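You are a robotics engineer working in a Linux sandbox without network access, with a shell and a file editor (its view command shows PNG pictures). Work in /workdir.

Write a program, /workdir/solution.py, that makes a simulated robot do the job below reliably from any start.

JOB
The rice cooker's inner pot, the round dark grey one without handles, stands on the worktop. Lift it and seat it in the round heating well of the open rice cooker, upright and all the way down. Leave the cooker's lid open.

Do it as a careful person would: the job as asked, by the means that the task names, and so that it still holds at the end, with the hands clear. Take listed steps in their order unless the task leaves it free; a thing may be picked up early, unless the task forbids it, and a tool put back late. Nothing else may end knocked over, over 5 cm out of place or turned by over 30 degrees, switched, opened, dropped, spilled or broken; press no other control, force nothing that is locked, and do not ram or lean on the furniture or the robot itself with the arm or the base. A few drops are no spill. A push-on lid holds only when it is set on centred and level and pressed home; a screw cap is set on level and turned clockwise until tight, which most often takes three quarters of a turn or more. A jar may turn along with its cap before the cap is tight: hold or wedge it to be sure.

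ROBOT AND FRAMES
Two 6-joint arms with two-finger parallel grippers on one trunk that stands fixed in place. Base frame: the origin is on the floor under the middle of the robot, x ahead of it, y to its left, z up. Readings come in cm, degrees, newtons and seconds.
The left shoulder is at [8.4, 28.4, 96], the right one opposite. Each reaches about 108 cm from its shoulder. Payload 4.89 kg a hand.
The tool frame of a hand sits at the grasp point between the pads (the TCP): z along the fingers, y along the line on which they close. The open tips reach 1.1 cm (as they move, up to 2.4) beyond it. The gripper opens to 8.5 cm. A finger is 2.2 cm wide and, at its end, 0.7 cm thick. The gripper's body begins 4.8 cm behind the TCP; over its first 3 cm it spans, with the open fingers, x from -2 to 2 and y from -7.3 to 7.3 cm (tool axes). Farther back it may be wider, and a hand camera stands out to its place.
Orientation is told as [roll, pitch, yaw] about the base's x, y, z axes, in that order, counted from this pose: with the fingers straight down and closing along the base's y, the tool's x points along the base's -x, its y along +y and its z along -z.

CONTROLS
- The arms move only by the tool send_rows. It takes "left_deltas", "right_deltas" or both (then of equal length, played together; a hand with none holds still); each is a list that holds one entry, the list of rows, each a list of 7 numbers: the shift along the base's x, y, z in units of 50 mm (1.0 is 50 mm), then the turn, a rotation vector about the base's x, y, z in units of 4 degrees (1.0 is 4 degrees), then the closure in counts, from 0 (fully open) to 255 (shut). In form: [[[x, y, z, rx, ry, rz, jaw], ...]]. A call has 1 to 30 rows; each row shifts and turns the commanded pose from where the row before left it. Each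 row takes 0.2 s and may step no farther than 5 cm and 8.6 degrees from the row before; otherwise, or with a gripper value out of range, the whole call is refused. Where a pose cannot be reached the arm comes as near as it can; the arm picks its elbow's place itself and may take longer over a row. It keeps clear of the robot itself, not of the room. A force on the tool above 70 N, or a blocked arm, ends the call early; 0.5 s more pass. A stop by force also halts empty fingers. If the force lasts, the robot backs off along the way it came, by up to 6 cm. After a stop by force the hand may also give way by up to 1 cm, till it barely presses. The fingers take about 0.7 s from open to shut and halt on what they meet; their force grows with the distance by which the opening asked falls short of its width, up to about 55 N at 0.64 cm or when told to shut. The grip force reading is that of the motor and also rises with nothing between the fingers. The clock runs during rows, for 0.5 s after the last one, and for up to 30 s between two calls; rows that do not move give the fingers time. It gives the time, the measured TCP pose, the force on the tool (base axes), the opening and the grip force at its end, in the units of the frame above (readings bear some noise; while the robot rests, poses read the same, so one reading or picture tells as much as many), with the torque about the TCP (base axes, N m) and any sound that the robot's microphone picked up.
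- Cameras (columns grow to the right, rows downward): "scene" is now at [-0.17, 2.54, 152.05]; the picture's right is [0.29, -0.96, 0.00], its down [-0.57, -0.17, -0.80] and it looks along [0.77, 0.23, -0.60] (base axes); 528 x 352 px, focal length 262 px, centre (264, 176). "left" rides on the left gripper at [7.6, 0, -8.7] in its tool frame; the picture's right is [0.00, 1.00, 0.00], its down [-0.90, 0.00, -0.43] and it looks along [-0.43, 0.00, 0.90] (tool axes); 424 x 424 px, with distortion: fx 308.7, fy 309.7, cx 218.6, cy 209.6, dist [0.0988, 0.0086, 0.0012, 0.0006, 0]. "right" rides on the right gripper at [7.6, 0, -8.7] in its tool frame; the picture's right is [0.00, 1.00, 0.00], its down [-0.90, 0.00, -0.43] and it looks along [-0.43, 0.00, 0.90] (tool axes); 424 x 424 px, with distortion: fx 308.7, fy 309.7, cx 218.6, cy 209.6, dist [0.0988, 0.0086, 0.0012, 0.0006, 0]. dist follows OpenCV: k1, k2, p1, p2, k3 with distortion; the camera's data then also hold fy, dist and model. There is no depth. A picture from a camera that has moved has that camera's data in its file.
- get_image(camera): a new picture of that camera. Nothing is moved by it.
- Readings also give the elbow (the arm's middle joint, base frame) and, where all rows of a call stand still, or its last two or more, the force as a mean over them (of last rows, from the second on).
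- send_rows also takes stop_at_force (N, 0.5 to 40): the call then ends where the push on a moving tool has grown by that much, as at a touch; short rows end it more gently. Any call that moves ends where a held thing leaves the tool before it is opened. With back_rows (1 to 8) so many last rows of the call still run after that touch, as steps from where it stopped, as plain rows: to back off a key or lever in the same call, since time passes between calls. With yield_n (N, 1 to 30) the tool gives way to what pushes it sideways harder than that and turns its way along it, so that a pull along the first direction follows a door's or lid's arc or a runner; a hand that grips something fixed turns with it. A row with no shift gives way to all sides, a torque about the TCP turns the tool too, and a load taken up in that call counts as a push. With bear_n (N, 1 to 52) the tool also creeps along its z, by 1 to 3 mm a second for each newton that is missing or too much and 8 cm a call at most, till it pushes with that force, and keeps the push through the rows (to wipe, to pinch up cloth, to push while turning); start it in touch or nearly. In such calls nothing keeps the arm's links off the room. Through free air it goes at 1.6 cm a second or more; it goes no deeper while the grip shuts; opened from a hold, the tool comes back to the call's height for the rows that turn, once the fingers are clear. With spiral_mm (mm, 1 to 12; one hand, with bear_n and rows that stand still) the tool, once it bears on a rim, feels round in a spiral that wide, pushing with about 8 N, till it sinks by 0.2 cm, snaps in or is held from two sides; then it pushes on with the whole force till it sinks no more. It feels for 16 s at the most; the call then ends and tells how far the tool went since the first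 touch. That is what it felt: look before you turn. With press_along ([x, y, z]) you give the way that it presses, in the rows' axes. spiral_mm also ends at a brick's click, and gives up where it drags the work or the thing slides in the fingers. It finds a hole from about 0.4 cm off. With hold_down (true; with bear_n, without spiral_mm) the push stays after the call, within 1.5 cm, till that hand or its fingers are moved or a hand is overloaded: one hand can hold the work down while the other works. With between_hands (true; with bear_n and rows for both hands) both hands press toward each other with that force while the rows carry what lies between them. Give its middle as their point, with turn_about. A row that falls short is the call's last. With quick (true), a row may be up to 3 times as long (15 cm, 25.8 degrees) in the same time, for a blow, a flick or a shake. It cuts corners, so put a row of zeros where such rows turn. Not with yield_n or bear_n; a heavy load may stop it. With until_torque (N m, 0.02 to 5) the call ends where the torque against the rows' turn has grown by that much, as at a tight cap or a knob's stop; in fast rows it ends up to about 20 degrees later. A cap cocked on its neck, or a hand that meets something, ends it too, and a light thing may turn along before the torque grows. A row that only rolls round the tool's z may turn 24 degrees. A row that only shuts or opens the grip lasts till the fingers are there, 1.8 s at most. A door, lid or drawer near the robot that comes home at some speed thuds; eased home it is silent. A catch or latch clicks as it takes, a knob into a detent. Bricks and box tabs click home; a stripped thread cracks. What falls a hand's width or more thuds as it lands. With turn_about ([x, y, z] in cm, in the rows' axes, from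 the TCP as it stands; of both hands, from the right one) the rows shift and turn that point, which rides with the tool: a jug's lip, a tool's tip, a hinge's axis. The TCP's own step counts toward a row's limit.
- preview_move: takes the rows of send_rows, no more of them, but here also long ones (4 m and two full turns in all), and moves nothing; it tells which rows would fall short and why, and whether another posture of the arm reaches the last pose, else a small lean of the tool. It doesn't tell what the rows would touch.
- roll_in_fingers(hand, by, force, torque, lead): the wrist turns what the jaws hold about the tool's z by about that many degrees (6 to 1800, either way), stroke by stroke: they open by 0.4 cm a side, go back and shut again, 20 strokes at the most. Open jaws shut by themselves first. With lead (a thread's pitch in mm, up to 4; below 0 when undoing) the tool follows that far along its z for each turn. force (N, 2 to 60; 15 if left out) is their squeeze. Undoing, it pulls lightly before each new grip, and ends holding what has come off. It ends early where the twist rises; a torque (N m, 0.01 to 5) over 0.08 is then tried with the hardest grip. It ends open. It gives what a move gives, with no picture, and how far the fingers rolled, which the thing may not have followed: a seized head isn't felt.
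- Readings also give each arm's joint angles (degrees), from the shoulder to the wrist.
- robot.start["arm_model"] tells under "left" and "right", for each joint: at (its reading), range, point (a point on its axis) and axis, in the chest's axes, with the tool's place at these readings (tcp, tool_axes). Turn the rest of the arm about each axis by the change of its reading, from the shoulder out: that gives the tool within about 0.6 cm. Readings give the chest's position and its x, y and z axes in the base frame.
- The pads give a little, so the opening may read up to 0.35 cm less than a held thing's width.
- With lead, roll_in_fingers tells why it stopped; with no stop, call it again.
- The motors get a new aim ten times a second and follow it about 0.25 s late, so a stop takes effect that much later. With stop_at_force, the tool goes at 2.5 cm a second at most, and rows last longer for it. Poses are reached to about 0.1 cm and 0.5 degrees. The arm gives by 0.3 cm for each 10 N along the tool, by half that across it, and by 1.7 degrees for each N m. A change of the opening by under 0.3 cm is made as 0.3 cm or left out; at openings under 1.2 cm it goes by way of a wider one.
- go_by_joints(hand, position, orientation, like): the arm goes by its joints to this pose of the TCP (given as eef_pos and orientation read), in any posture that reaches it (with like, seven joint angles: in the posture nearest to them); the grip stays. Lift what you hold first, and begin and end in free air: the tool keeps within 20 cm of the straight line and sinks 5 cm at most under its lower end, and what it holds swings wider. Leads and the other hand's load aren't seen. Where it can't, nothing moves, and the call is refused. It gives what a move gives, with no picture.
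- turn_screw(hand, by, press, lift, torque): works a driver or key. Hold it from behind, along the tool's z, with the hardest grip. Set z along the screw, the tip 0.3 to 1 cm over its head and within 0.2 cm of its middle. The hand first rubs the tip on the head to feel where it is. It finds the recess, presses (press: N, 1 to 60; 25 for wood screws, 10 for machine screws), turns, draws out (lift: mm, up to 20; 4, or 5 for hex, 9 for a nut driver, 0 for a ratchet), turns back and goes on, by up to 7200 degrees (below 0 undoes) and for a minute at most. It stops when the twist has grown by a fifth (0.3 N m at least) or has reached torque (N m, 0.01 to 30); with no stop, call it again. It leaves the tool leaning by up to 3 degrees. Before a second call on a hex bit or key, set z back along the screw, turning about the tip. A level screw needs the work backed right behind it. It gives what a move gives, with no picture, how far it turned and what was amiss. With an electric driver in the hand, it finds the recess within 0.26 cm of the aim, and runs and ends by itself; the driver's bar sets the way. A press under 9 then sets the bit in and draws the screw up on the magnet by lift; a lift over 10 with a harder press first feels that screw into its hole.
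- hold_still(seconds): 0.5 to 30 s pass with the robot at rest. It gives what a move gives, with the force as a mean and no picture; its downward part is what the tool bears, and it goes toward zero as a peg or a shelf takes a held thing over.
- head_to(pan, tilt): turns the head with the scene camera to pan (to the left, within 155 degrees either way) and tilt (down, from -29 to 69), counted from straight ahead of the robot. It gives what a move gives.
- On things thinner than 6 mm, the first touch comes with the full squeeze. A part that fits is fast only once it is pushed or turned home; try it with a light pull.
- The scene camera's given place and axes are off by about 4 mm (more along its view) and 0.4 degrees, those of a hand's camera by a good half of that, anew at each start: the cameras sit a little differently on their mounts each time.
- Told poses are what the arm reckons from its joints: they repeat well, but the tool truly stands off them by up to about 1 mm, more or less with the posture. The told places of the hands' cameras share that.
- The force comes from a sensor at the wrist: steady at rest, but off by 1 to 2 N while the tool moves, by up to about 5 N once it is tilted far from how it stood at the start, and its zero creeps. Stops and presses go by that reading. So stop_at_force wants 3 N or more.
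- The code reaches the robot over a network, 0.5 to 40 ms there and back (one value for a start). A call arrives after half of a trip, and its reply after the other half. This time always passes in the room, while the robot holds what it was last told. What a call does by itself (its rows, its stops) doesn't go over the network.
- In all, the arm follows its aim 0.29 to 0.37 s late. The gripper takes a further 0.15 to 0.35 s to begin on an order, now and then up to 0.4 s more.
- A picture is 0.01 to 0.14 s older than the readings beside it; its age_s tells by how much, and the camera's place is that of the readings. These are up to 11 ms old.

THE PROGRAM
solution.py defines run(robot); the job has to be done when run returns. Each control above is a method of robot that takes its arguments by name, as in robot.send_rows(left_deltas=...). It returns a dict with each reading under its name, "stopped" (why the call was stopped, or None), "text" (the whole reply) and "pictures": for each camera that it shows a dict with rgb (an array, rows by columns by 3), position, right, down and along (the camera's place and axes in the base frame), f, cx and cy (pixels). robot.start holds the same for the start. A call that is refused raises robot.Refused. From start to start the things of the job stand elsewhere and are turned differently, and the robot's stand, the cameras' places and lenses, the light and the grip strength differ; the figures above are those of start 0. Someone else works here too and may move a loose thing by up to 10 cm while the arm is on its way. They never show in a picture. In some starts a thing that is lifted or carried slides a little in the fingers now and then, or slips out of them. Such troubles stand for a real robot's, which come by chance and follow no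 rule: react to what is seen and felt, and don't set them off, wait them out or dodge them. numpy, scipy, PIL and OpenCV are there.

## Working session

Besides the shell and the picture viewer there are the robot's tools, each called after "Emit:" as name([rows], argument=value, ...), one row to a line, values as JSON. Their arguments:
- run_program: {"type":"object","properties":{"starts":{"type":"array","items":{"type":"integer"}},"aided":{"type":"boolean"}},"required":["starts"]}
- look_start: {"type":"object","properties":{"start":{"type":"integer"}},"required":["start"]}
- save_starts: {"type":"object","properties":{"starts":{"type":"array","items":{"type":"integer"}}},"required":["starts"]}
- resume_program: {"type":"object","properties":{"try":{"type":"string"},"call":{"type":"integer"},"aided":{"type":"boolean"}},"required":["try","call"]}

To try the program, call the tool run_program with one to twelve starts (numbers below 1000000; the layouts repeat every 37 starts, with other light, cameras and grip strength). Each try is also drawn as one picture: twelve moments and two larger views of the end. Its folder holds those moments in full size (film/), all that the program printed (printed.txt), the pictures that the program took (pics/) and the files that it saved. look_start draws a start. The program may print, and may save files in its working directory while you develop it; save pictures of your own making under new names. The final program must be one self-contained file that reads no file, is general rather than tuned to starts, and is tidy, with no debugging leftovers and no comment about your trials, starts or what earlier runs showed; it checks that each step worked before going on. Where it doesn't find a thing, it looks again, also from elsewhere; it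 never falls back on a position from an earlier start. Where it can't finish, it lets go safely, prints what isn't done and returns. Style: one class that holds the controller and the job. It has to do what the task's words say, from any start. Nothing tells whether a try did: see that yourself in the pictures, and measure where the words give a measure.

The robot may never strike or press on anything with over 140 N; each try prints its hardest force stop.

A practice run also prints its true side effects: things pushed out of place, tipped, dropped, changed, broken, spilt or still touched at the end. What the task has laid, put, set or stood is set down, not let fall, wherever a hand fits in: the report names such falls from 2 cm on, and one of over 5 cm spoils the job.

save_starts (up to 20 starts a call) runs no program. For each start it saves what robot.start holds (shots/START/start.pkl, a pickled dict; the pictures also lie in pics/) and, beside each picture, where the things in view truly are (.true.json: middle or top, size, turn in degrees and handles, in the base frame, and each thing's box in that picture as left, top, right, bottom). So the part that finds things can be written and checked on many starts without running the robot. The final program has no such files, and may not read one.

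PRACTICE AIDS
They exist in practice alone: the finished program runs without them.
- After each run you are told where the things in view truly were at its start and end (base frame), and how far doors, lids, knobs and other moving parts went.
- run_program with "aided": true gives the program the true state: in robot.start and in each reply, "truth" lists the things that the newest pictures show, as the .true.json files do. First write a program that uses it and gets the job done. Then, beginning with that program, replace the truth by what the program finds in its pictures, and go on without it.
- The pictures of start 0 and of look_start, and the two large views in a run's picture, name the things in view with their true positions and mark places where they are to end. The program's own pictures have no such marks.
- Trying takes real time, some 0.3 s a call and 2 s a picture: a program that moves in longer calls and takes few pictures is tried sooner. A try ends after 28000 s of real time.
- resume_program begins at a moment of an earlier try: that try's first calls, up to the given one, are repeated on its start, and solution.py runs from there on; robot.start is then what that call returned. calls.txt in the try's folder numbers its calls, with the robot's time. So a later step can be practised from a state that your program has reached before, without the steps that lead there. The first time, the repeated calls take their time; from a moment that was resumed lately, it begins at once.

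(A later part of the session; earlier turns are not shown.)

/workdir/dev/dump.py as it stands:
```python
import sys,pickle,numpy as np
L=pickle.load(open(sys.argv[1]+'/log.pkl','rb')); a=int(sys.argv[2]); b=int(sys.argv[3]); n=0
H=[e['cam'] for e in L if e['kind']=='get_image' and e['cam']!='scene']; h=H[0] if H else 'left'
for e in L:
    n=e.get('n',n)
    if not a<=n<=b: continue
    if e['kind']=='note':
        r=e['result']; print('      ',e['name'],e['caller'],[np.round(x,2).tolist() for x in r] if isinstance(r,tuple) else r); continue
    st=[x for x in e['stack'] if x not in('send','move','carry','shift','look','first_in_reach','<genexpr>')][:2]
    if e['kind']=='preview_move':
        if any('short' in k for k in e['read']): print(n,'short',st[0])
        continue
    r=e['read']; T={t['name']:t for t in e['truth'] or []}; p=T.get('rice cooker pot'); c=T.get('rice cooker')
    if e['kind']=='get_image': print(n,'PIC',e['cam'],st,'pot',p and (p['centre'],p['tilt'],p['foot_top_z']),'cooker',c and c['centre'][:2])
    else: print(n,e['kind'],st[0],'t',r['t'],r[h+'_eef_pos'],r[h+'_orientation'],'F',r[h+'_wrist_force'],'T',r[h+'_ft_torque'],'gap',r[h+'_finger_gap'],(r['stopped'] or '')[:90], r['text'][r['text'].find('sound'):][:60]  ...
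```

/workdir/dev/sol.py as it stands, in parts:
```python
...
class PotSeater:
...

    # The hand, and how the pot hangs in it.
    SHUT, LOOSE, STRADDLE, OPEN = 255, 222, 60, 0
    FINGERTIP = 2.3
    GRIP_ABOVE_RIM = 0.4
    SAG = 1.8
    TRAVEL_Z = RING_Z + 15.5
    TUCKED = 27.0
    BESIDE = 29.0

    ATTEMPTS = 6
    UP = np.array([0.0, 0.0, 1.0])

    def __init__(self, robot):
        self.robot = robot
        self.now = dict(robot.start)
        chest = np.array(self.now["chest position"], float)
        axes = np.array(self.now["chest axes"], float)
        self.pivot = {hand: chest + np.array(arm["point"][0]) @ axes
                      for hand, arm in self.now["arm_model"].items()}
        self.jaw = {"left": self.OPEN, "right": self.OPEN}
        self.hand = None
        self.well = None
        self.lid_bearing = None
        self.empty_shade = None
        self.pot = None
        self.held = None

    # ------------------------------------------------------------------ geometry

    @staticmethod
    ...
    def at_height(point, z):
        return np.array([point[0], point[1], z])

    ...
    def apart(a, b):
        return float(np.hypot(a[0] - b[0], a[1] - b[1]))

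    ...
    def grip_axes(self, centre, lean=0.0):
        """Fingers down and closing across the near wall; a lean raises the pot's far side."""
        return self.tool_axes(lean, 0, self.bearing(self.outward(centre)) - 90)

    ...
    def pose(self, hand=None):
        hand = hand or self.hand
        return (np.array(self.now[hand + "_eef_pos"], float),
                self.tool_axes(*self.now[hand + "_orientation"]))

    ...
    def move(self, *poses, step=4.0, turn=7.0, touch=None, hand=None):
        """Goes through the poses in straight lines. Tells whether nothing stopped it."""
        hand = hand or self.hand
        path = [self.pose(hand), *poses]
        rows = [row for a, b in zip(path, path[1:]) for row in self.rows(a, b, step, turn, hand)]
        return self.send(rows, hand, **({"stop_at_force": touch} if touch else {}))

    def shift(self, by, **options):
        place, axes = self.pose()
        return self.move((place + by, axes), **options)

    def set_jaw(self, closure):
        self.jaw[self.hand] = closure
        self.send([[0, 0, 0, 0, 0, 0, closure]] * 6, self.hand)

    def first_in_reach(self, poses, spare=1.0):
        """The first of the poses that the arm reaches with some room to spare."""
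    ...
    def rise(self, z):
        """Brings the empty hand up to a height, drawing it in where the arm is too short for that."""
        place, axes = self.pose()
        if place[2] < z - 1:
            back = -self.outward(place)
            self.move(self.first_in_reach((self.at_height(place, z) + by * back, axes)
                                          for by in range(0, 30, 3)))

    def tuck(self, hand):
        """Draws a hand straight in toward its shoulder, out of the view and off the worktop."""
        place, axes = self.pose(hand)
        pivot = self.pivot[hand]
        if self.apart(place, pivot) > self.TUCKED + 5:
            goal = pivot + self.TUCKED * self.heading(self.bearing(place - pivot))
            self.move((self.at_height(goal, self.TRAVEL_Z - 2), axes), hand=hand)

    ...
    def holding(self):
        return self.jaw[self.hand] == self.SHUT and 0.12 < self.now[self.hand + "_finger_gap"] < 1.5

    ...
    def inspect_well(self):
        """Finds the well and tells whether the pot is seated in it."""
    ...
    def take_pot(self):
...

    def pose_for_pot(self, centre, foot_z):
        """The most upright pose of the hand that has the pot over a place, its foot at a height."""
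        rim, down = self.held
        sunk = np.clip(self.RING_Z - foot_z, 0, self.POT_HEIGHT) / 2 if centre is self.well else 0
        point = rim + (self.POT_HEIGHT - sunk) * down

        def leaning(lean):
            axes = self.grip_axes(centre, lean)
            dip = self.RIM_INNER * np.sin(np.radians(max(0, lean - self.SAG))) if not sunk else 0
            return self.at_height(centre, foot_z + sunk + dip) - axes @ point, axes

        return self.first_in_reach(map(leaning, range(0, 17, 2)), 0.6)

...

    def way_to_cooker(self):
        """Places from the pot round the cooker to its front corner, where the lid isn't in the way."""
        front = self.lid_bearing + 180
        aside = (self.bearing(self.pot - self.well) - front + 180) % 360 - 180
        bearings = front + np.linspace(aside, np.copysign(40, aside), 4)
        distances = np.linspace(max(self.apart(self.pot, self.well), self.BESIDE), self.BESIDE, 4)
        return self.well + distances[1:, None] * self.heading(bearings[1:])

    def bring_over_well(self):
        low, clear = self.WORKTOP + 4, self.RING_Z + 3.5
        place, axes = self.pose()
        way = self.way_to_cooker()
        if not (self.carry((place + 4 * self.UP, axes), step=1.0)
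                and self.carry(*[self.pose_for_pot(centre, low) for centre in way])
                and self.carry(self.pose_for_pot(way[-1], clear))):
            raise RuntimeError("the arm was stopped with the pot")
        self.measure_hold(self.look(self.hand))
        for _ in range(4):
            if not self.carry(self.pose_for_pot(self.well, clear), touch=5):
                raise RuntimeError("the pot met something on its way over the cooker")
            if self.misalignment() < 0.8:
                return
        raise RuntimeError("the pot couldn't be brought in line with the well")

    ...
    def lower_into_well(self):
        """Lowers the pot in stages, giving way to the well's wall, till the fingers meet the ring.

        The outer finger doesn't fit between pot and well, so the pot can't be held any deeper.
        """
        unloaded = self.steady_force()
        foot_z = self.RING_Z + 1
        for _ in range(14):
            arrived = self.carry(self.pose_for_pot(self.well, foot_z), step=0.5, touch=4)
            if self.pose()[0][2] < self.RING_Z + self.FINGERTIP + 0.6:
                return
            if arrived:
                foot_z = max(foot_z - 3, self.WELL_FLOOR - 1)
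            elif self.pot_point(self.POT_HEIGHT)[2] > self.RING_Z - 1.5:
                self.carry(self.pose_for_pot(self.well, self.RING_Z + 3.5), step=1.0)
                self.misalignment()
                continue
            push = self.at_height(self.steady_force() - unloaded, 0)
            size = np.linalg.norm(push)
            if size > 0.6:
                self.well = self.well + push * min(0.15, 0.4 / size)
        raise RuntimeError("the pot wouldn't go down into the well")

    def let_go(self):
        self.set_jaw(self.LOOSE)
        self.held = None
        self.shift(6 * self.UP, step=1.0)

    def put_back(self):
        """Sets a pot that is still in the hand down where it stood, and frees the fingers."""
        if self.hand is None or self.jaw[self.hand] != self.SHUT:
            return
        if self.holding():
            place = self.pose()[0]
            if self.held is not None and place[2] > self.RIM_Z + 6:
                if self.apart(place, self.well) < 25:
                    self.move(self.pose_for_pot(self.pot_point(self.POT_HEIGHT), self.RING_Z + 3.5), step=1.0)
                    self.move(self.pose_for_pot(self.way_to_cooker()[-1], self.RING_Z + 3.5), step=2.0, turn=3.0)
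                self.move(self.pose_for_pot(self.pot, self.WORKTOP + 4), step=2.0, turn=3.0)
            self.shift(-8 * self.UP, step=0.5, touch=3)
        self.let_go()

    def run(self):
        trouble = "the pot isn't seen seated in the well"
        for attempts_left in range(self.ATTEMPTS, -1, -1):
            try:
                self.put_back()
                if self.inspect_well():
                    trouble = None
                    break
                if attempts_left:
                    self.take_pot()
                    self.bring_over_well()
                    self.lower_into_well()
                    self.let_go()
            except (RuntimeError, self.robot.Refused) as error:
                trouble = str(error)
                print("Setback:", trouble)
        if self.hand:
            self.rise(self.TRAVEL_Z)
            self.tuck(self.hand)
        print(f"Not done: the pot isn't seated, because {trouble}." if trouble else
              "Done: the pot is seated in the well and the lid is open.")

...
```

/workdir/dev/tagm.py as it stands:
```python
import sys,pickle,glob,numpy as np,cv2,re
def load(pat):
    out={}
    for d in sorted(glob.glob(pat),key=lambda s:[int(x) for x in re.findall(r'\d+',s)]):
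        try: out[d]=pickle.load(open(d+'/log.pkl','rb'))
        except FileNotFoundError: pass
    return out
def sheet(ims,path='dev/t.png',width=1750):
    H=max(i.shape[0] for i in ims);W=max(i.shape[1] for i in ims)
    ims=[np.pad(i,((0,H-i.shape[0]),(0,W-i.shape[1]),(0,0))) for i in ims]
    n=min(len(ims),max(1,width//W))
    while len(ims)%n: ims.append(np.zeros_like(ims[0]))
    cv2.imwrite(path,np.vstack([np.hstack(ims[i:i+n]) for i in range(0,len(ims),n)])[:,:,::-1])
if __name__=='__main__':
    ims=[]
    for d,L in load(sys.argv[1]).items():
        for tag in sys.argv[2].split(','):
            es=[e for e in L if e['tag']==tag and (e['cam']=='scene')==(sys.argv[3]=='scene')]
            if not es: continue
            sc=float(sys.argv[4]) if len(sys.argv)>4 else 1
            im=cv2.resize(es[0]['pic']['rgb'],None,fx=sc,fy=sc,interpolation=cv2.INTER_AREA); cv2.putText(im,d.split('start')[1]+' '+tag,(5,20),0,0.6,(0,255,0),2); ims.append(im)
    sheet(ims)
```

```bash
cd /workdir && python3 dev/dump.py runs/012_start28 19 70 | cut -c1-220; echo; python3 dev/dump.py runs/012_start31 19 30 | cut -c1-220
```

```text
19 PIC left ['straddle_wall', 'take_pot'] pot ([70.5, 10.3, 94.1], 0, [87.0, 101.2]) cooker [85.1, 47.1]
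       fit measure_rim [[70.32, 10.2, 101.2], 1.0]
20 send_rows set_jaw t 23.2 [61.07, 14.96, 101.61] [0.6, -0.2, -116.2] F [0.7, -0.5, 0.1] T [0.04, -0.04, 0.02] gap 0.52  
21 PIC left ['take_pot', 'run'] pot ([71.0, 11.1, 94.1], 0, [87.0, 101.2]) cooker [85.1, 47.1]
       fit measure_hold [[0.84, 10.53, 0.73], 0.99]
22 send_rows bring_over_well t 24.6 [61.04, 14.89, 105.59] [0.1, 0.1, -116.1] F [0.1, -0.1, -3.5] T [0.14, 0.34, 0.0] gap 0.52  
26 send_rows bring_over_well t 27.2 [72.46, 20.28, 105.89] [0.3, -0.3, -107.7] F [0.3, -0.3, -3.3] T [0.11, 0.41, 0.0] gap 0.52  
28 send_rows bring_over_well t 30.0 [72.41, 20.16, 124.81] [-0.1, 0.2, -107.3] F [-0.3, 0.0, -4.0] T [0.06, 0.33, 0.0] gap 0.52  
29 PIC left ['bring_over_well', 'run'] pot ([82.6, 18.0, 117.0], 2, [109.4, 124.6]) cooker [85.1, 47.1]
       fit measure_hold [[0.92, 10.57, 0.73], 0.98]
31 send_rows bring_over_well t 40.8 [74.76, 45.24, 125.1] [0.1, 0.2, -86.3] F [0.5, -1.3, -3.5] T [0.13, 0.42, 0.0] gap 0.52  
32 PIC left ['misalignment', 'g'] pot ([85.1, 46.9, 117.3], 2, [109.7, 124.9]) cooker [85.1, 47.1]
       fit measure_hold [[0.8, 10.53, 0.73], 1.0]
       fit measure_ring [[84.92, 47.08, 106.5], 0.79]
       misalignment bring_over_well 0.35816735840054154
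33 hold_still steady_force t 42.2 [74.76, 45.24, 125.06] [0.1, 0.2, -86.4] F [0.5, -1.1, -3.6] T [0.1, 0.42, 0.0] gap 0.52  
35 send_rows lower_into_well t 44.1 [74.96, 45.64, 122.39] [0.1, -0.2, -86.4] F [0.1, -0.1, -2.6] T [-0.03, 0.37, 0.02] gap 0.52  
36 hold_still steady_force t 45.4 [74.95, 45.63, 122.39] [0.1, -0.2, -86.4] F [0.1, -0.1, -3.1] T [-0.03, 0.37, 0.02] gap 0.52  
38 send_rows lower_into_well t 47.3 [74.78, 45.75, 119.39] [0.1, -0.2, -86.4] F [0.5, -0.5, -3.1] T [0.03, 0.43, 0.01] gap 0.52  
39 hold_still steady_force t 48.6 [74.78, 45.75, 119.41] [0.1, -0.2, -86.4] F [0.7, -0.8, -3.6] T [0.06, 0.47, 0.02] gap 0.52  
41 send_rows lower_into_well t 50.5 [74.78, 45.77, 116.49] [0.0, -0.1, -85.9] F [0.4, 0.2, -3.3] T [-0.07, 0.41, 0.01] gap 0.52  
42 hold_still steady_force t 51.8 [74.78, 45.76, 116.48] [0.0, -0.1, -85.9] F [0.7, -0.3, -3.5] T [0.0, 0.46, 0.01] gap 0.52  
44 send_rows lower_into_well t 53.9 [74.77, 45.8, 113.34] [-0.1, 0.0, -86.4] F [0.4, 0.0, -2.5] T [-0.04, 0.41, 0.0] gap 0.52  
45 hold_still steady_force t 55.2 [74.77, 45.8, 113.35] [-0.1, 0.0, -86.4] F [0.2, -0.4, -2.6] T [0.02, 0.38, -0.01] gap 0.52  
47 send_rows lower_into_well t 57.3 [74.71, 45.85, 110.61] [-0.3, 0.0, -86.1] F [-2.0, -3.2, -2.0] T [-0.07, 0.43, -0.11] gap 0.52 stopped in row 6 (left hand): the force on the tool changed by as much as was asked; the 
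48 hold_still steady_force t 58.7 [74.69, 45.87, 110.61] [-0.3, 0.0, -86.2] F [-2.2, -3.4, -2.3] T [-0.09, 0.42, -0.16] gap 0.52  
50 send_rows lower_into_well t 59.5 [74.48, 45.76, 110.37] [0.1, 0.2, -85.8] F [0.7, -0.9, -2.7] T [0.01, 0.45, -0.03] gap 0.52  
51 hold_still steady_force t 60.8 [74.48, 45.76, 110.37] [0.1, 0.2, -85.8] F [0.6, -0.8, -2.6] T [0.03, 0.45, -0.01] gap 0.52  
53 send_rows lower_into_well t 62.5 [74.55, 45.73, 108.88] [0.3, 0.0, -86.4] F [3.0, 0.8, -1.7] T [-0.07, 0.33, -0.03] gap 0.52 stopped in row 5 (left hand): the force on the tool changed by as much as was asked; the c 
54 send_rows set_jaw t 64.7 [74.44, 45.71, 108.93] [0.2, 0.2, -86.5] F [0.2, 0.2, 0.9] T [-0.02, 0.06, 0.03] gap 1.08  
55 send_rows let_go t 66.5 [74.43, 45.74, 114.87] [0.2, 0.2, -86.5] F [0.3, -0.3, -0.6] T [0.03, 0.05, 0.0] gap 1.08  
57 send_rows rise t 67.6 [74.4, 45.69, 122.02] [0.3, 0.2, -86.4] F [0.3, -0.4, -0.1] T [0.06, 0.05, 0.01] gap 1.08  
59 send_rows view_from_above t 70.8 [73.7, 46.55, 121.96] [0.0, -0.1, 4.0] F [0.4, -0.3, 0.2] T [0.03, 0.04, -0.01] gap 8.53  
60 PIC left ['view_from_above', 'close_look'] pot ([84.4, 47.0, 98.6], 0, [91.5, 105.8]) cooker [85.0, 47.1]
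       fit measure_ring [[84.7, 46.82, 106.5], 0.58]
       pot_in_well inspect_well True
61 send_rows tuck t 73.8 [32.82, 43.71, 119.97] [0.0, -0.3, 3.9] F [1.1, -0.2, -0.4] T [0.04, 0.15, 0.02] gap 8.53  

19 PIC left ['straddle_wall', 'take_pot'] pot ([75.3, 8.6, 94.1], 0, [87.0, 101.2]) cooker [85.1, 47.1]
       fit measure_rim [[75.16, 8.6, 101.2], 1.0]
20 send_rows set_jaw t 23.9 [65.68, 13.24, 101.66] [0.2, 0.0, -115.9] F [-1.3, -0.3, 0.7] T [0.02, -0.39, -0.07] gap 0.36  
21 PIC left ['take_pot', 'run'] pot ([74.3, 7.0, 94.1], 0, [87.0, 101.3]) cooker [85.1, 47.1]
       fit measure_hold [[-1.8, 10.37, 0.73], 0.97]
22 send_rows bring_over_well t 25.2 [65.71, 13.25, 105.63] [-0.1, -0.2, -115.7] F [-0.1, 0.3, 0.2] T [-0.03, -0.01, 0.0] gap 0.0 stopped in row 4 (left hand): the held thing left the tool; the commanded pose is now the  
23 send_rows set_jaw t 27.5 [65.71, 13.25, 105.64] [-0.2, -0.2, -115.7] F [0.0, 0.4, 0.3] T [-0.06, 0.01, 0.01] gap 1.09  
24 send_rows let_go t 29.4 [65.71, 13.27, 111.64] [-0.1, -0.2, -115.7] F [-0.6, -0.5, 0.1] T [0.1, -0.08, 0.01] gap 1.09  
26 send_rows rise t 30.6 [65.7, 13.28, 121.97] [-0.1, -0.2, -115.7] F [-0.3, 0.1, 0.1] T [-0.01, -0.06, -0.01] gap 1.09  
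28 send_rows view_from_above t 34.9 [73.8, 46.37, 121.99] [-0.2, 0.0, 3.8] F [-0.8, -0.6, 0.0] T [0.08, -0.1, 0.0] gap 8.53  
29 PIC left ['view_from_above', 'close_look'] pot ([74.4, 7.2, 94.1], 0, [87.0, 101.2]) cooker [85.1, 47.1]
       fit measure_ring [[84.72, 47.16, 106.5], 0.6]
       pot_in_well inspect_well False
```

```bash
cd /workdir && cat dev/harness.py; cat runs/012_start28/printed.txt | head -20; ls runs/012_start28
```

```text
# ---- development harness ----
import pickle, sys, traceback
_LOG = []
class _Spy:
    def __init__(s, r): s._r = r; s.start = r.start; s.Refused = r.Refused; s.last = r.start; s.n = 0
    def __getattr__(s, name):
        f = getattr(s._r, name)
        def call(**k):
            r = f(**k); s.n += 1
            fr = sys._getframe(1); st = []
            while fr and len(st) < 7:
                st.append(fr.f_code.co_name); fr = fr.f_back
            e = dict(kind=name, n=s.n, stack=st, args={a: b for a, b in k.items() if 'deltas' not in a}, truth=r.get('truth'))
            if name == 'get_image':
                e.update(cam=k['camera'], pic=r['pictures'][k['camera']], tag='/'.join(x for x in st[1:4]))
                e['read'] = {a: b for a, b in s.last.items() if a not in ('pictures', 'truth')}
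            else:
                e['read'] = {a: b for a, b in r.items() if a not in ('pictures', 'truth')}
                if name != 'preview_move': s.last = r
                if r.get('stopped') and not ('lower_into_well' in st and 'changed' in r['stopped']): print('  stop', s.n, [x for x in st if x not in ('send', 'move', 'carry', 'shift')][0], 't', r['t'], str(r['stopped'])[:70])
            _LOG.append(e)
            return r
        return call
def _trace(name):
    f = getattr(PotSeater, name)
    def g(self, *a, **k):
        r = f(self, *a, **k); _LOG.append(dict(kind='note', name=name, result=r, caller=sys._getframe(1).f_code.co_name)); return r
    setattr(PotSeater, name, g)
for _n in ('fit', 'spot_pot', 'spot_cooker', 'misalignment', 'pot_in_well'): _trace(_n)
def run(robot):
    try: PotSeater(_Spy(robot)).run()
    finally: pickle.dump(_LOG, open('log.pkl', 'wb'))
Done: the pot is seated in the well and the lid is open.
calls.txt
film
film.png
log.pkl
pics
printed.txt
solution.py
```

```bash
cd /workdir && ls shots/0 shots/0/pics; python3 - <<'E'
import json,glob
d=json.load(open(glob.glob('shots/0/pics/*scene*.true.json')[0]))
print(json.dumps(d)[:1800])
E
cat dev/off.py
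```

```text
shots/0:
pics
start.pkl

shots/0/pics:
000_left.json
000_left.png
000_left.true.json
000_right.json
000_right.png
000_right.true.json
000_scene.json
000_scene.png
000_scene.true.json
{"time_s": 0.0, "things": [{"name": "rice cooker pot", "centre": [72.2, -4.9, 94.1], "size": [22.0, 22.0, 14.2], "yaw": -136.0, "tilt": 0, "foot_top_z": [87.0, 101.2], "box": [315, 160, 390, 230]}, {"name": "rice cooker cook key", "centre": [72.8, 38.3, 100.7], "moves": "slides", "axis": [0.71, 0.71, 0.0], "now": -0.0, "shut_open": [0.0, 0.3]}, {"name": "rice cooker stop key", "centre": [76.4, 34.8, 100.7], "moves": "slides", "axis": [0.71, 0.71, 0.0], "now": -0.0, "shut_open": [0.0, 0.3]}, {"name": "rice cooker", "centre": [85.1, 47.1, 97.0], "size": [26.4, 29.2, 20.0], "yaw": -45.0, "tilt": 0, "foot_top_z": [87.0, 107.1], "box": [189, 109, 255, 183]}]}
import sys; sys.path.insert(0,'dev')
import numpy as np,pickle,cv2
from tagm import load,sheet
from sol import PotSeater
START=pickle.load(open('shots/0/start.pkl','rb'))
class Fake:
    Refused=KeyError
    def __init__(s,e): s.start={**START,**e['read']}; s.e=e
    def get_image(s,camera): return {'pictures':{camera:s.e['pic']}}
def mk(e,**k):
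    p=PotSeater(Fake(e)); p.hand=e['cam'] if e['cam']!='scene' else 'left'
    for a,b in k.items(): setattr(p,a,b)
    return p
def pics(pats,pred):
    for pat in pats.split(','):
      for d,L in load(pat).items():
        T={}
        for e in L:
            if 'pic' not in e: continue
            for t in e['truth'] or []: T[t['name']]=t
            if pred(e): yield d,e,dict(T)
def well(T):
    c=T['rice cooker']; a=np.radians(c['yaw']+90)
    return np.array([c['centre'][0]-.14*np.cos(a),c['centre'][1]-.14*np.sin(a),106.5])
```

```bash
cd /workdir && python3 - <<'E'
import json,glob,numpy as np
for s in range(37):
    d=json.load(open(f'shots/{s}/pics/000_scene.true.json'))
    T={t['name']:t for t in d['things']}
    c=T['rice cooker'];p=T['rice cooker pot']
    w=np.array(c['centre'][:2]);q=np.array(p['centre'][:2]);front=c['yaw']+270
    b=np.degrees(np.arctan2(*(q-w)[::-1]));aside=(b-front+180)%360-180
    e=np.radians(front+np.copysign(40,aside));way=w+29*np.array([np.cos(e),np.sin(e)])
    print(s,'well',w,'front',round((front+180)%360-180),'pot',q,'dist %.0f aside %.0f'%(np.linalg.norm(q-w),aside),'corner',way.round(),[k for k in T if 'rice' not in k])
E
```

```text
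0 well [85.1 47.1] front -135 pot [72.2 -4.9] dist 54 aside 31 corner [83. 18.] []
1 well [85.1 47.1] front -135 pot [75.7  8.2] dist 40 aside 31 corner [83. 18.] []
2 well [85.1 47.1] front -135 pot [71.   0.5] dist 49 aside 28 corner [83. 18.] []
3 well [85.1 52.1] front -135 pot [70.5 -4. ] dist 58 aside 30 corner [83. 23.] []Traceback (most recent call last):
  File "<stdin>", line 5, in <module>
KeyError: 'rice cooker'
```

```bash
cd /workdir && python3 - <<'E'
import json,glob,numpy as np
for s in range(37):
    T={}
    for f in glob.glob(f'shots/{s}/pics/*.true.json'):
        T.update({t['name']:t for t in json.load(open(f))['things']})
    if 'rice cooker' not in T or 'rice cooker pot' not in T: print(s,{k:v['centre'] for k,v in T.items()}); continue
    c=T['rice cooker'];p=T['rice cooker pot']
    w=np.array(c['centre'][:2]);q=np.array(p['centre'][:2]);front=c['yaw']+270
    b=np.degrees(np.arctan2(*(q-w)[::-1]));aside=(b-front+180)%360-180
    e=np.radians(front+np.copysign(40,aside));way=w+29*np.array([np.cos(e),np.sin(e)])
    print(s,'well',w,'front',round((front+180)%360-180),'pot',q,'dist %.0f aside %.0f'%(np.linalg.norm(q-w),aside),'corner',way.round(),[k for k in T if 'rice' not in k])
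E
```

```text
0 well [85.1 47.1] front -135 pot [72.2 -4.9] dist 54 aside 31 corner [83. 18.] []
1 well [85.1 47.1] front -135 pot [75.7  8.2] dist 40 aside 31 corner [83. 18.] []
2 well [85.1 47.1] front -135 pot [71.   0.5] dist 49 aside 28 corner [83. 18.] []
3 well [85.1 52.1] front -135 pot [70.5 -4. ] dist 58 aside 30 corner [83. 23.] []
4 {'rice cooker pot': [51.1, -53.9, 94.1]}
5 well [85.1 52.1] front -135 pot [71.3 15. ] dist 40 aside 25 corner [83. 23.] []
6 {'rice cooker pot': [70.0, 0.5, 94.1], 'rice cooker cook key': [72.8, 38.3, 100.7], 'rice cooker stop key': [76.4, 34.8, 100.7]}
7 {'rice cooker pot': [72.3, 6.3, 94.1], 'rice cooker cook key': [72.8, 38.3, 100.7], 'rice cooker stop key': [76.4, 34.8, 100.7]}
8 well [85.1 47.1] front -135 pot [72.7  1.2] dist 48 aside 30 corner [83. 18.] []
9 well [85.1 42.1] front -135 pot [75.8  0.5] dist 43 aside 32 corner [83. 13.] []
10 well [85.1 47.1] front -135 pot [70.2 10.3] dist 40 aside 23 corner [83. 18.] []
11 {'rice cooker pot': [75.8, 6.3, 94.1], 'rice cooker cook key': [77.8, 33.3, 100.7]}
12 {'rice cooker pot': [74.4, 13.2, 94.1], 'rice cooker cook key': [72.8, 43.3, 100.7]}
13 well [85.1 42.1] front -135 pot [72.6  2.2] dist 42 aside 28 corner [83. 13.] []
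14 well [85.1 47.1] front -135 pot [74.7 -2.5] dist 51 aside 33 corner [83. 18.] []
15 well [85.1 37.1] front -135 pot [74.6  1. ] dist 38 aside 29 corner [83.  8.] []
16 {'rice cooker pot': [71.9, 6.1, 94.1], 'rice cooker cook key': [72.8, 33.3, 100.7], 'rice cooker stop key': [76.4, 29.8, 100.7]}
17 well [85.1 52.1] front -135 pot [73.9 13.4] dist 40 aside 29 corner [83. 23.] []
18 well [85.1 47.1] front -135 pot [71.8  7. ] dist 42 aside 27 corner [83. 18.] []
19 {'rice cooker pot': [70.1, -0.6, 94.1], 'rice cooker cook key': [72.8, 38.3, 100.7], 'rice cooker stop key': [76.4, 34.8, 100.7]}
20 well [85.1 37.1] front -135 pot [73.8  1.5] dist 37 aside 27 corner [83.  8.] []
21 well [85.1 47.1] front -135 pot [74.6 13.6] dist 35 aside 28 corner [83. 18.] []
22 well [85.1 47.1] front -135 pot [69.4 -0.5] dist 50 aside 27 corner [83. 18.] []
23 well [85.1 52.1] front -135 pot [71.6 19. ] dist 36 aside 23 corner [83. 23.] []
24 well [85.1 47.1] front -135 pot [72.3 -4.6] dist 53 aside 31 corner [83. 18.] []
25 well [85.1 42.1] front -135 pot [74.  -3.1] dist 47 aside 31 corner [83. 13.] []
26 well [85.1 47.1] front -135 pot [73.8 -1.5] dist 50 aside 32 corner [83. 18.] []
27 well [85.1 47.1] front -135 pot [74.1  9. ] dist 40 aside 29 corner [83. 18.] []
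28 well [85.1 47.1] front -135 pot [70.5 10.3] dist 40 aside 23 corner [83. 18.] []
29 {'rice cooker pot': [73.4, 4.4, 94.1], 'rice cooker cook key': [72.8, 38.3, 100.7], 'rice cooker stop key': [76.4, 34.8, 100.7]}
30 {'rice cooker pot': [71.2, 10.8, 94.1], 'rice cooker cook key': [72.8, 43.3, 100.7], 'rice cooker stop key': [76.4, 39.8, 100.7]}
31 {'rice cooker pot': [75.3, 8.6, 94.1], 'rice cooker cook key': [72.8, 38.3, 100.7], 'rice cooker stop key': [76.4, 34.8, 100.7]}
32 {'rice cooker pot': [71.9, 0.3, 94.1], 'rice cooker cook key': [72.8, 33.3, 100.7], 'rice cooker stop key': [76.4, 29.8, 100.7]}
33 well [85.1 52.1] front -135 pot [71.3 13.1] dist 41 aside 26 corner [83. 23.] []
34 {'rice cooker pot': [70.9, 7.6, 94.1], 'rice cooker cook key': [72.8, 38.3, 100.7], 'rice cooker stop key': [76.4, 34.8, 100.7]}
35 {'rice cooker pot': [72.3, 2.5, 94.1], 'rice cooker cook key': [72.8, 38.3, 100.7], 'rice cooker stop key': [76.4, 34.8, 100.7]}
36 well [85.1 47.1] front -135 pot [73.3  8.6] dist 40 aside 28 corner [83. 18.] []
```

```bash
cd /workdir && python3 dev/dump.py runs/011_start4 0 70 | cut -c1-200 | head -60
```

```text
1 send_rows tuck t 2.2 [39.37, -50.65, 122.18] [0.0, 0.0, 0.1] F [-0.3, -0.5, -0.5] T [0.07, -0.05, 0.01] gap 8.51  
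2 send_rows tuck t 3.3 [32.17, -48.78, 119.99] [0.0, -0.2, 0.0] F [0.7, 0.2, 0.2] T [-0.02, 0.09, 0.0] gap 8.51  
3 PIC scene ['sightings', 'inspect_well'] pot ([51.1, -53.9, 94.1], 0, [87.0, 101.2]) cooker None
       spot_cooker sightings [[92.0, -33.0, 106.5], 355.0]
5 send_rows rise t 4.3 [32.11, -48.72, 122.06] [0.0, 0.0, 0.1] F [-0.2, 0.1, -0.2] T [-0.02, -0.03, -0.01] gap 8.51  
6 short view_from_above
8 send_rows view_from_above t 7.7 [78.09, -34.45, 121.97] [-0.1, 0.3, 5.9] F [-1.1, -0.4, -0.5] T [0.06, -0.17, 0.0] gap 8.51  
9 PIC right ['view_from_above', 'close_look'] pot ([51.1, -53.9, 94.1], 0, [87.0, 101.2]) cooker [93.5, -33.9]
       fit measure_ring [[93.6, -34.16, 106.5], 0.75]
       pot_in_well inspect_well False
10 send_rows tuck t 11.0 [32.84, -39.15, 120.08] [0.1, -0.1, 5.9] F [0.2, -0.1, -0.2] T [0.03, 0.03, -0.02] gap 8.51  
11 PIC scene ['sightings', 'find_pot'] pot ([51.1, -53.9, 94.1], 0, [87.0, 101.2]) cooker None
       spot_pot sightings [ 50.  -53.  101.2]
13 send_rows view_from_above t 12.4 [37.46, -49.85, 118.22] [0.0, 0.3, -14.2] F [-0.9, 0.8, -0.5] T [-0.11, -0.13, -0.01] gap 8.51  
14 PIC right ['view_from_above', 'close_look'] pot ([51.1, -53.9, 94.1], 0, [87.0, 101.2]) cooker None
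       fit measure_rim [[51.24, -54.2, 101.2], 0.87]
16 send_rows straddle_wall t 15.7 [41.07, -51.37, 108.74] [-0.3, -0.2, -105.0] F [-0.1, -0.4, 0.0] T [0.08, 0.0, 0.0] gap 6.51  
17 PIC right ['straddle_wall', 'take_pot'] pot ([51.1, -53.9, 94.1], 0, [87.0, 101.2]) cooker None
       fit measure_rim [[50.76, -54.16, 101.2], 0.97]
19 send_rows straddle_wall t 19.4 [40.62, -51.35, 101.52] [-0.2, -0.2, -104.9] F [-0.7, 0.0, 0.4] T [0.01, -0.1, 0.0] gap 6.51  
20 PIC right ['straddle_wall', 'take_pot'] pot ([51.1, -53.9, 94.1], 0, [87.0, 101.2]) cooker None
       fit measure_rim [[50.8, -53.88, 101.2], 0.97]
21 send_rows set_jaw t 22.1 [40.66, -51.38, 101.54] [0.4, 0.0, -105.1] F [-0.5, 0.7, -0.2] T [-0.01, -0.26, 0.06] gap 0.32  
22 PIC right ['take_pot', 'run'] pot ([50.3, -55.7, 94.1], 0, [87.0, 101.2]) cooker None
       fit measure_hold [[-1.88, 10.25, 0.73], 0.99]
23 send_rows bring_over_well t 23.8 [40.6, -51.37, 105.51] [-0.3, 0.2, -105.2] F [-0.4, 0.3, -4.4] T [0.11, 0.24, -0.01] gap 0.32  
25 send_rows bring_over_well t 27.2 [58.56, -43.42, 124.92] [0.3, -0.3, -93.5] F [-0.6, -0.6, -4.1] T [0.16, 0.25, 0.0] gap 0.32  
26 PIC scene ['bring_over_well', 'run'] pot ([68.8, -45.7, 117.3], 1, [109.8, 124.7]) cooker None
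       spot_cooker bring_over_well [[92.0, -33.0, 106.5], 355.0]
27 PIC right ['bring_over_well', 'run'] pot ([68.7, -45.7, 117.3], 1, [109.8, 124.8]) cooker None
       fit measure_hold [[-1.84, 10.25, 0.73], 0.99]
28 short pose_for_pot
29 short pose_for_pot
30 short pose_for_pot
32 send_rows bring_over_well t 38.5 [82.07, -33.3, 124.58] [6.3, 0.3, -85.1] F [-0.6, 0.0, -3.3] T [0.02, 0.3, 0.01] gap 0.32  
33 PIC right ['misalignment', 'g'] pot ([93.2, -34.0, 118.0], 5, [109.7, 126.3]) cooker [93.5, -33.9]
       fit measure_hold [[-1.8, 10.29, 0.73], 1.0]
       fit measure_ring [[93.16, -34.44, 106.5], 0.94]
       misalignment bring_over_well 0.5928893727679468
34 hold_still steady_force t 39.9 [82.07, -33.29, 124.6] [6.3, 0.3, -85.1] F [-0.3, 0.4, -2.9] T [-0.04, 0.35, -0.01] gap 0.32  
35 short pose_for_pot
36 short pose_for_pot
38 send_rows lower_into_well t 42.6 [82.36, -33.56, 122.21] [3.9, -0.3, -84.6] F [-0.5, 0.3, -3.4] T [-0.01, 0.3, 0.0] gap 0.32  
39 hold_still steady_force t 44.0 [82.36, -33.57, 122.22] [3.9, -0.3, -84.6] F [-0.7, 0.7, -3.7] T [-0.06, 0.26, 0.0] gap 0.32  
40 short pose_for_pot
42 send_rows lower_into_well t 46.0 [82.7, -33.52, 119.12] [2.0, 0.1, -85.1] F [-0.7, -0.1, -3.5] T [0.05, 0.27, 0.0] gap 0.32  
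43 hold_still steady_force t 47.4 [82.7, -33.53, 119.12] [2.0, 0.1, -85.1] F [-0.7, 0.0, -3.4] T [0.04, 0.26, 0.01] gap 0.32  
45 send_rows lower_into_well t 49.4 [83.13, -33.57, 116.41] [0.1, 0.2, -85.1] F [-0.2, 0.2, -3.7] T [0.09, 0.34, 0.04] gap 0.32  
46 hold_still steady_force t 50.7 [83.13, -33.57, 116.44] [0.1, 0.2, -85.1] F [-0.8, 0.4, -3.3] T [0.06, 0.27, 0.03] gap 0.32  
48 send_rows lower_into_well t 52.8 [83.08, -33.5, 113.42] [0.0, 0.1, -85.0] F [-0.7, 1.0, -2.7] T [0.06, 0.41, 0.09] gap 0.32  
49 hold_still steady_force t 54.1 [83.08, -33.5, 113.42] [0.0, 0.1, -85.0] F [-0.3, 0.7, -3.2] T [0.12, 0.46, 0.12] gap 0.32  
51 send_rows lower_into_well t 56.8 [82.92, -33.41, 110.37] [-0.2, -0.1, -85.1] F [0.1, 0.1, -3.2] T [0.02, 0.38, -0.01] gap 0.32  
52 hold_still steady_force t 58.1 [82.92, -33.41, 110.37] [-0.2, -0.1, -85.1] F [-0.3, -0.1, -3.5] T [0.04, 0.31, 0.0] gap 0.32  
54 send_rows lower_into_well t 59.8 [82.89, -33.4, 108.9] [-0.1, -0.1, -85.1] F [0.1, 0.2, -1.3] T [-0.03, 0.26, -0.03] gap 0.32 stopped in row 6 (right hand): the force on the tool changed by as much
55 send_rows set_jaw t 62.0 [82.89, -33.39, 108.93] [-0.2, -0.1, -85.1] F [-1.0, 0.2, 0.4] T [0.02, -0.09, 0.0] gap 1.08  
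56 send_rows let_go t 63.8 [82.9, -33.37, 114.85] [-0.2, -0.1, -85.1] F [0.1, 0.5, -0.9] T [-0.06, 0.02, -0.01] gap 1.08  
57 short rise
59 send_rows rise t 64.9 [79.89, -33.76, 122.03] [0.0, -0.1, -85.2] F [-0.3, 0.5, -0.5] T [-0.05, -0.02, 0.0] gap 1.08  
60 short view_from_above
62 send_rows view_from_above t 68.2 [79.2, -35.55, 122.02] [0.0, 0.0, 5.3] F [0.2, 0.4, -0.4] T [-0.04, 0.03, 0.0] gap 8.51  
```

View /workdir/runs/011_start4/film.png

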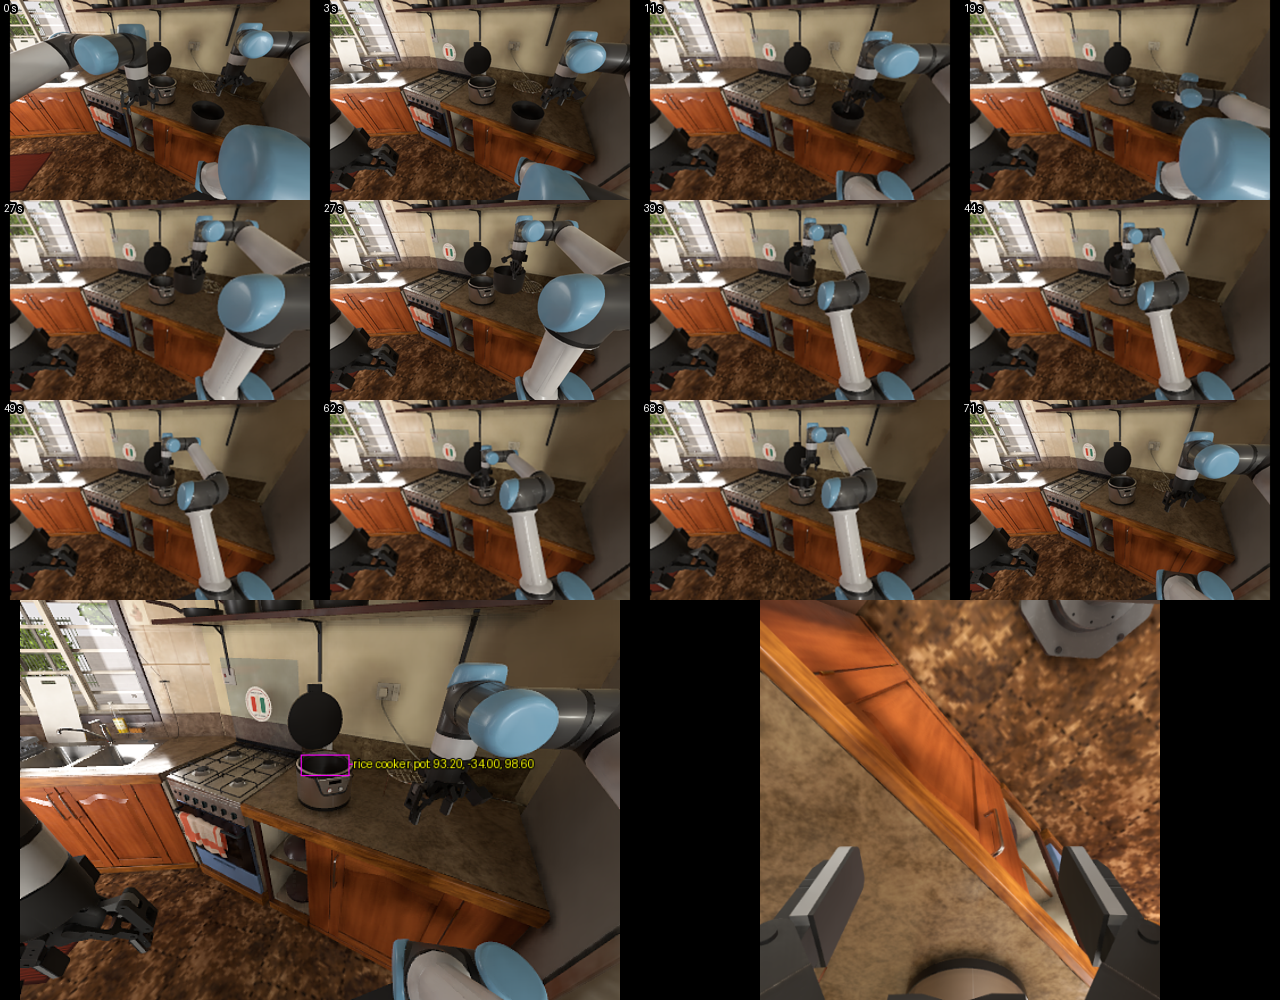

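```bash
cd /workdir && cp dev/sol.py dev/sol_v1.py && python3 - <<'E'
s=open('dev/sol.py').read()
def rep(a,b):
    global s
    assert s.count(a)==1,a
    s=s.replace(a,b)
rep("""        self.held = None

    # ------------------------------------------------------------------ geometry""","""        self.held = None
        self.trail = []

    # ------------------------------------------------------------------ geometry""")
i=s.index("    def pose_for_pot(self"); j=s.index("    def way_to_cooker")
s=s[:i]+'''    def pose_for_pot(self, centre, foot_z, sunk=0.0):
        """The most upright pose of the hand that has the pot over a place, its foot at a height.

        Of a pot that is `sunk` into the well, the middle of the sunk part is kept over that place.
        """
        rim, down = self.held
        point = rim + (self.POT_HEIGHT - sunk / 2) * down

        def leaning(lean):
            axes = self.grip_axes(centre, lean)
            dip = 0 if sunk else self.RIM_INNER * np.sin(np.radians(max(0, lean - self.SAG)))
            return self.at_height(centre, foot_z + sunk / 2 + dip) - axes @ point, axes

        return self.first_in_reach(map(leaning, range(0, 17, 2)), 0.6)

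    def carry(self, pose, step=2.0, touch=None):
        """Moves the held pot and remembers the way. Tells whether nothing stopped it."""
        self.trail.append(self.pose())
        arrived = self.move(pose, step=step, turn=3.0, touch=touch)
        if not self.holding():
            raise RuntimeError("the pot slipped out of the fingers")
        return arrived

'''+s[j:]
rep("""                and self.carry(*[self.pose_for_pot(centre, low) for centre in way])
""","""                and all(self.carry(self.pose_for_pot(centre, low)) for centre in way)
""")
rep("""        bearings = front + np.linspace(aside, np.copysign(40, aside), 4)
        distances = np.linspace(max(self.apart(self.pot, self.well), self.BESIDE), self.BESIDE, 4)
""","""        count = 2 + int(abs(abs(aside) - self.CORNER) / 25)
        bearings = front + np.linspace(aside, np.copysign(self.CORNER, aside), count)
        distances = np.linspace(max(self.apart(self.pot, self.well), self.BESIDE), self.BESIDE, count)
""")
rep("""    BESIDE = 29.0
""","""
    # Where the pot is raised: this far from the well, and this far round from the cooker's front.
    BESIDE, CORNER = 29.0, 40.0
""")
rep("""            arrived = self.carry(self.pose_for_pot(self.well, foot_z), step=0.5, touch=4)
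""","""            sunk = np.clip(self.RING_Z - foot_z, 0, self.POT_HEIGHT)
            arrived = self.carry(self.pose_for_pot(self.well, foot_z, sunk), step=0.5, touch=4)
""")
i=s.index("    def let_go(self"); j=s.index("def run(robot)")
s=s[:i]+'''    def let_go(self):
        self.set_jaw(self.LOOSE)
        self.held, self.trail = None, []
        self.shift(6 * self.UP, step=1.0)

    def put_back(self):
        """Takes a pot that is still in the hand back the way it came, and frees the fingers."""
        if self.hand is None or self.jaw[self.hand] != self.SHUT:
            return
        if self.holding():
            self.move(*reversed(self.trail[1:]), step=1.5, turn=3.0)
        if self.holding() and self.trail:
            place, axes = self.pose()
            self.move((self.at_height(place, self.RIM_Z), axes), step=0.5, touch=3)
        self.let_go()

    def withdraw(self):
        self.put_back()
        if self.hand:
            self.rise(self.TRAVEL_Z)
            self.tuck(self.hand)

    def run(self):
        trouble = "the pot isn't seen seated in the well"
        for attempts_left in range(self.ATTEMPTS, -1, -1):
            try:
                self.put_back()
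                if self.inspect_well():
                    trouble = None
                    break
                if attempts_left:
                    self.take_pot()
                    self.bring_over_well()
                    self.lower_into_well()
                    self.let_go()
            except (RuntimeError, self.robot.Refused) as error:
                trouble = str(error)
                print("Setback:", trouble)
        try:
            self.withdraw()
        except (RuntimeError, self.robot.Refused) as error:
            print("The arm isn't drawn back:", error)
        print(f"Not done: the pot isn't seated, because {trouble}." if trouble else
              "Done: the pot is seated in the well and the lid is open.")


'''+s[j:]
open('dev/sol.py','w').write(s)
E
python3 -m pyflakes dev/sol.py 2>/dev/null; python3 -c "import ast;ast.parse(open('dev/sol.py').read())"; cat dev/sol.py dev/harness.py > solution.py
```

```text
(no output)
```

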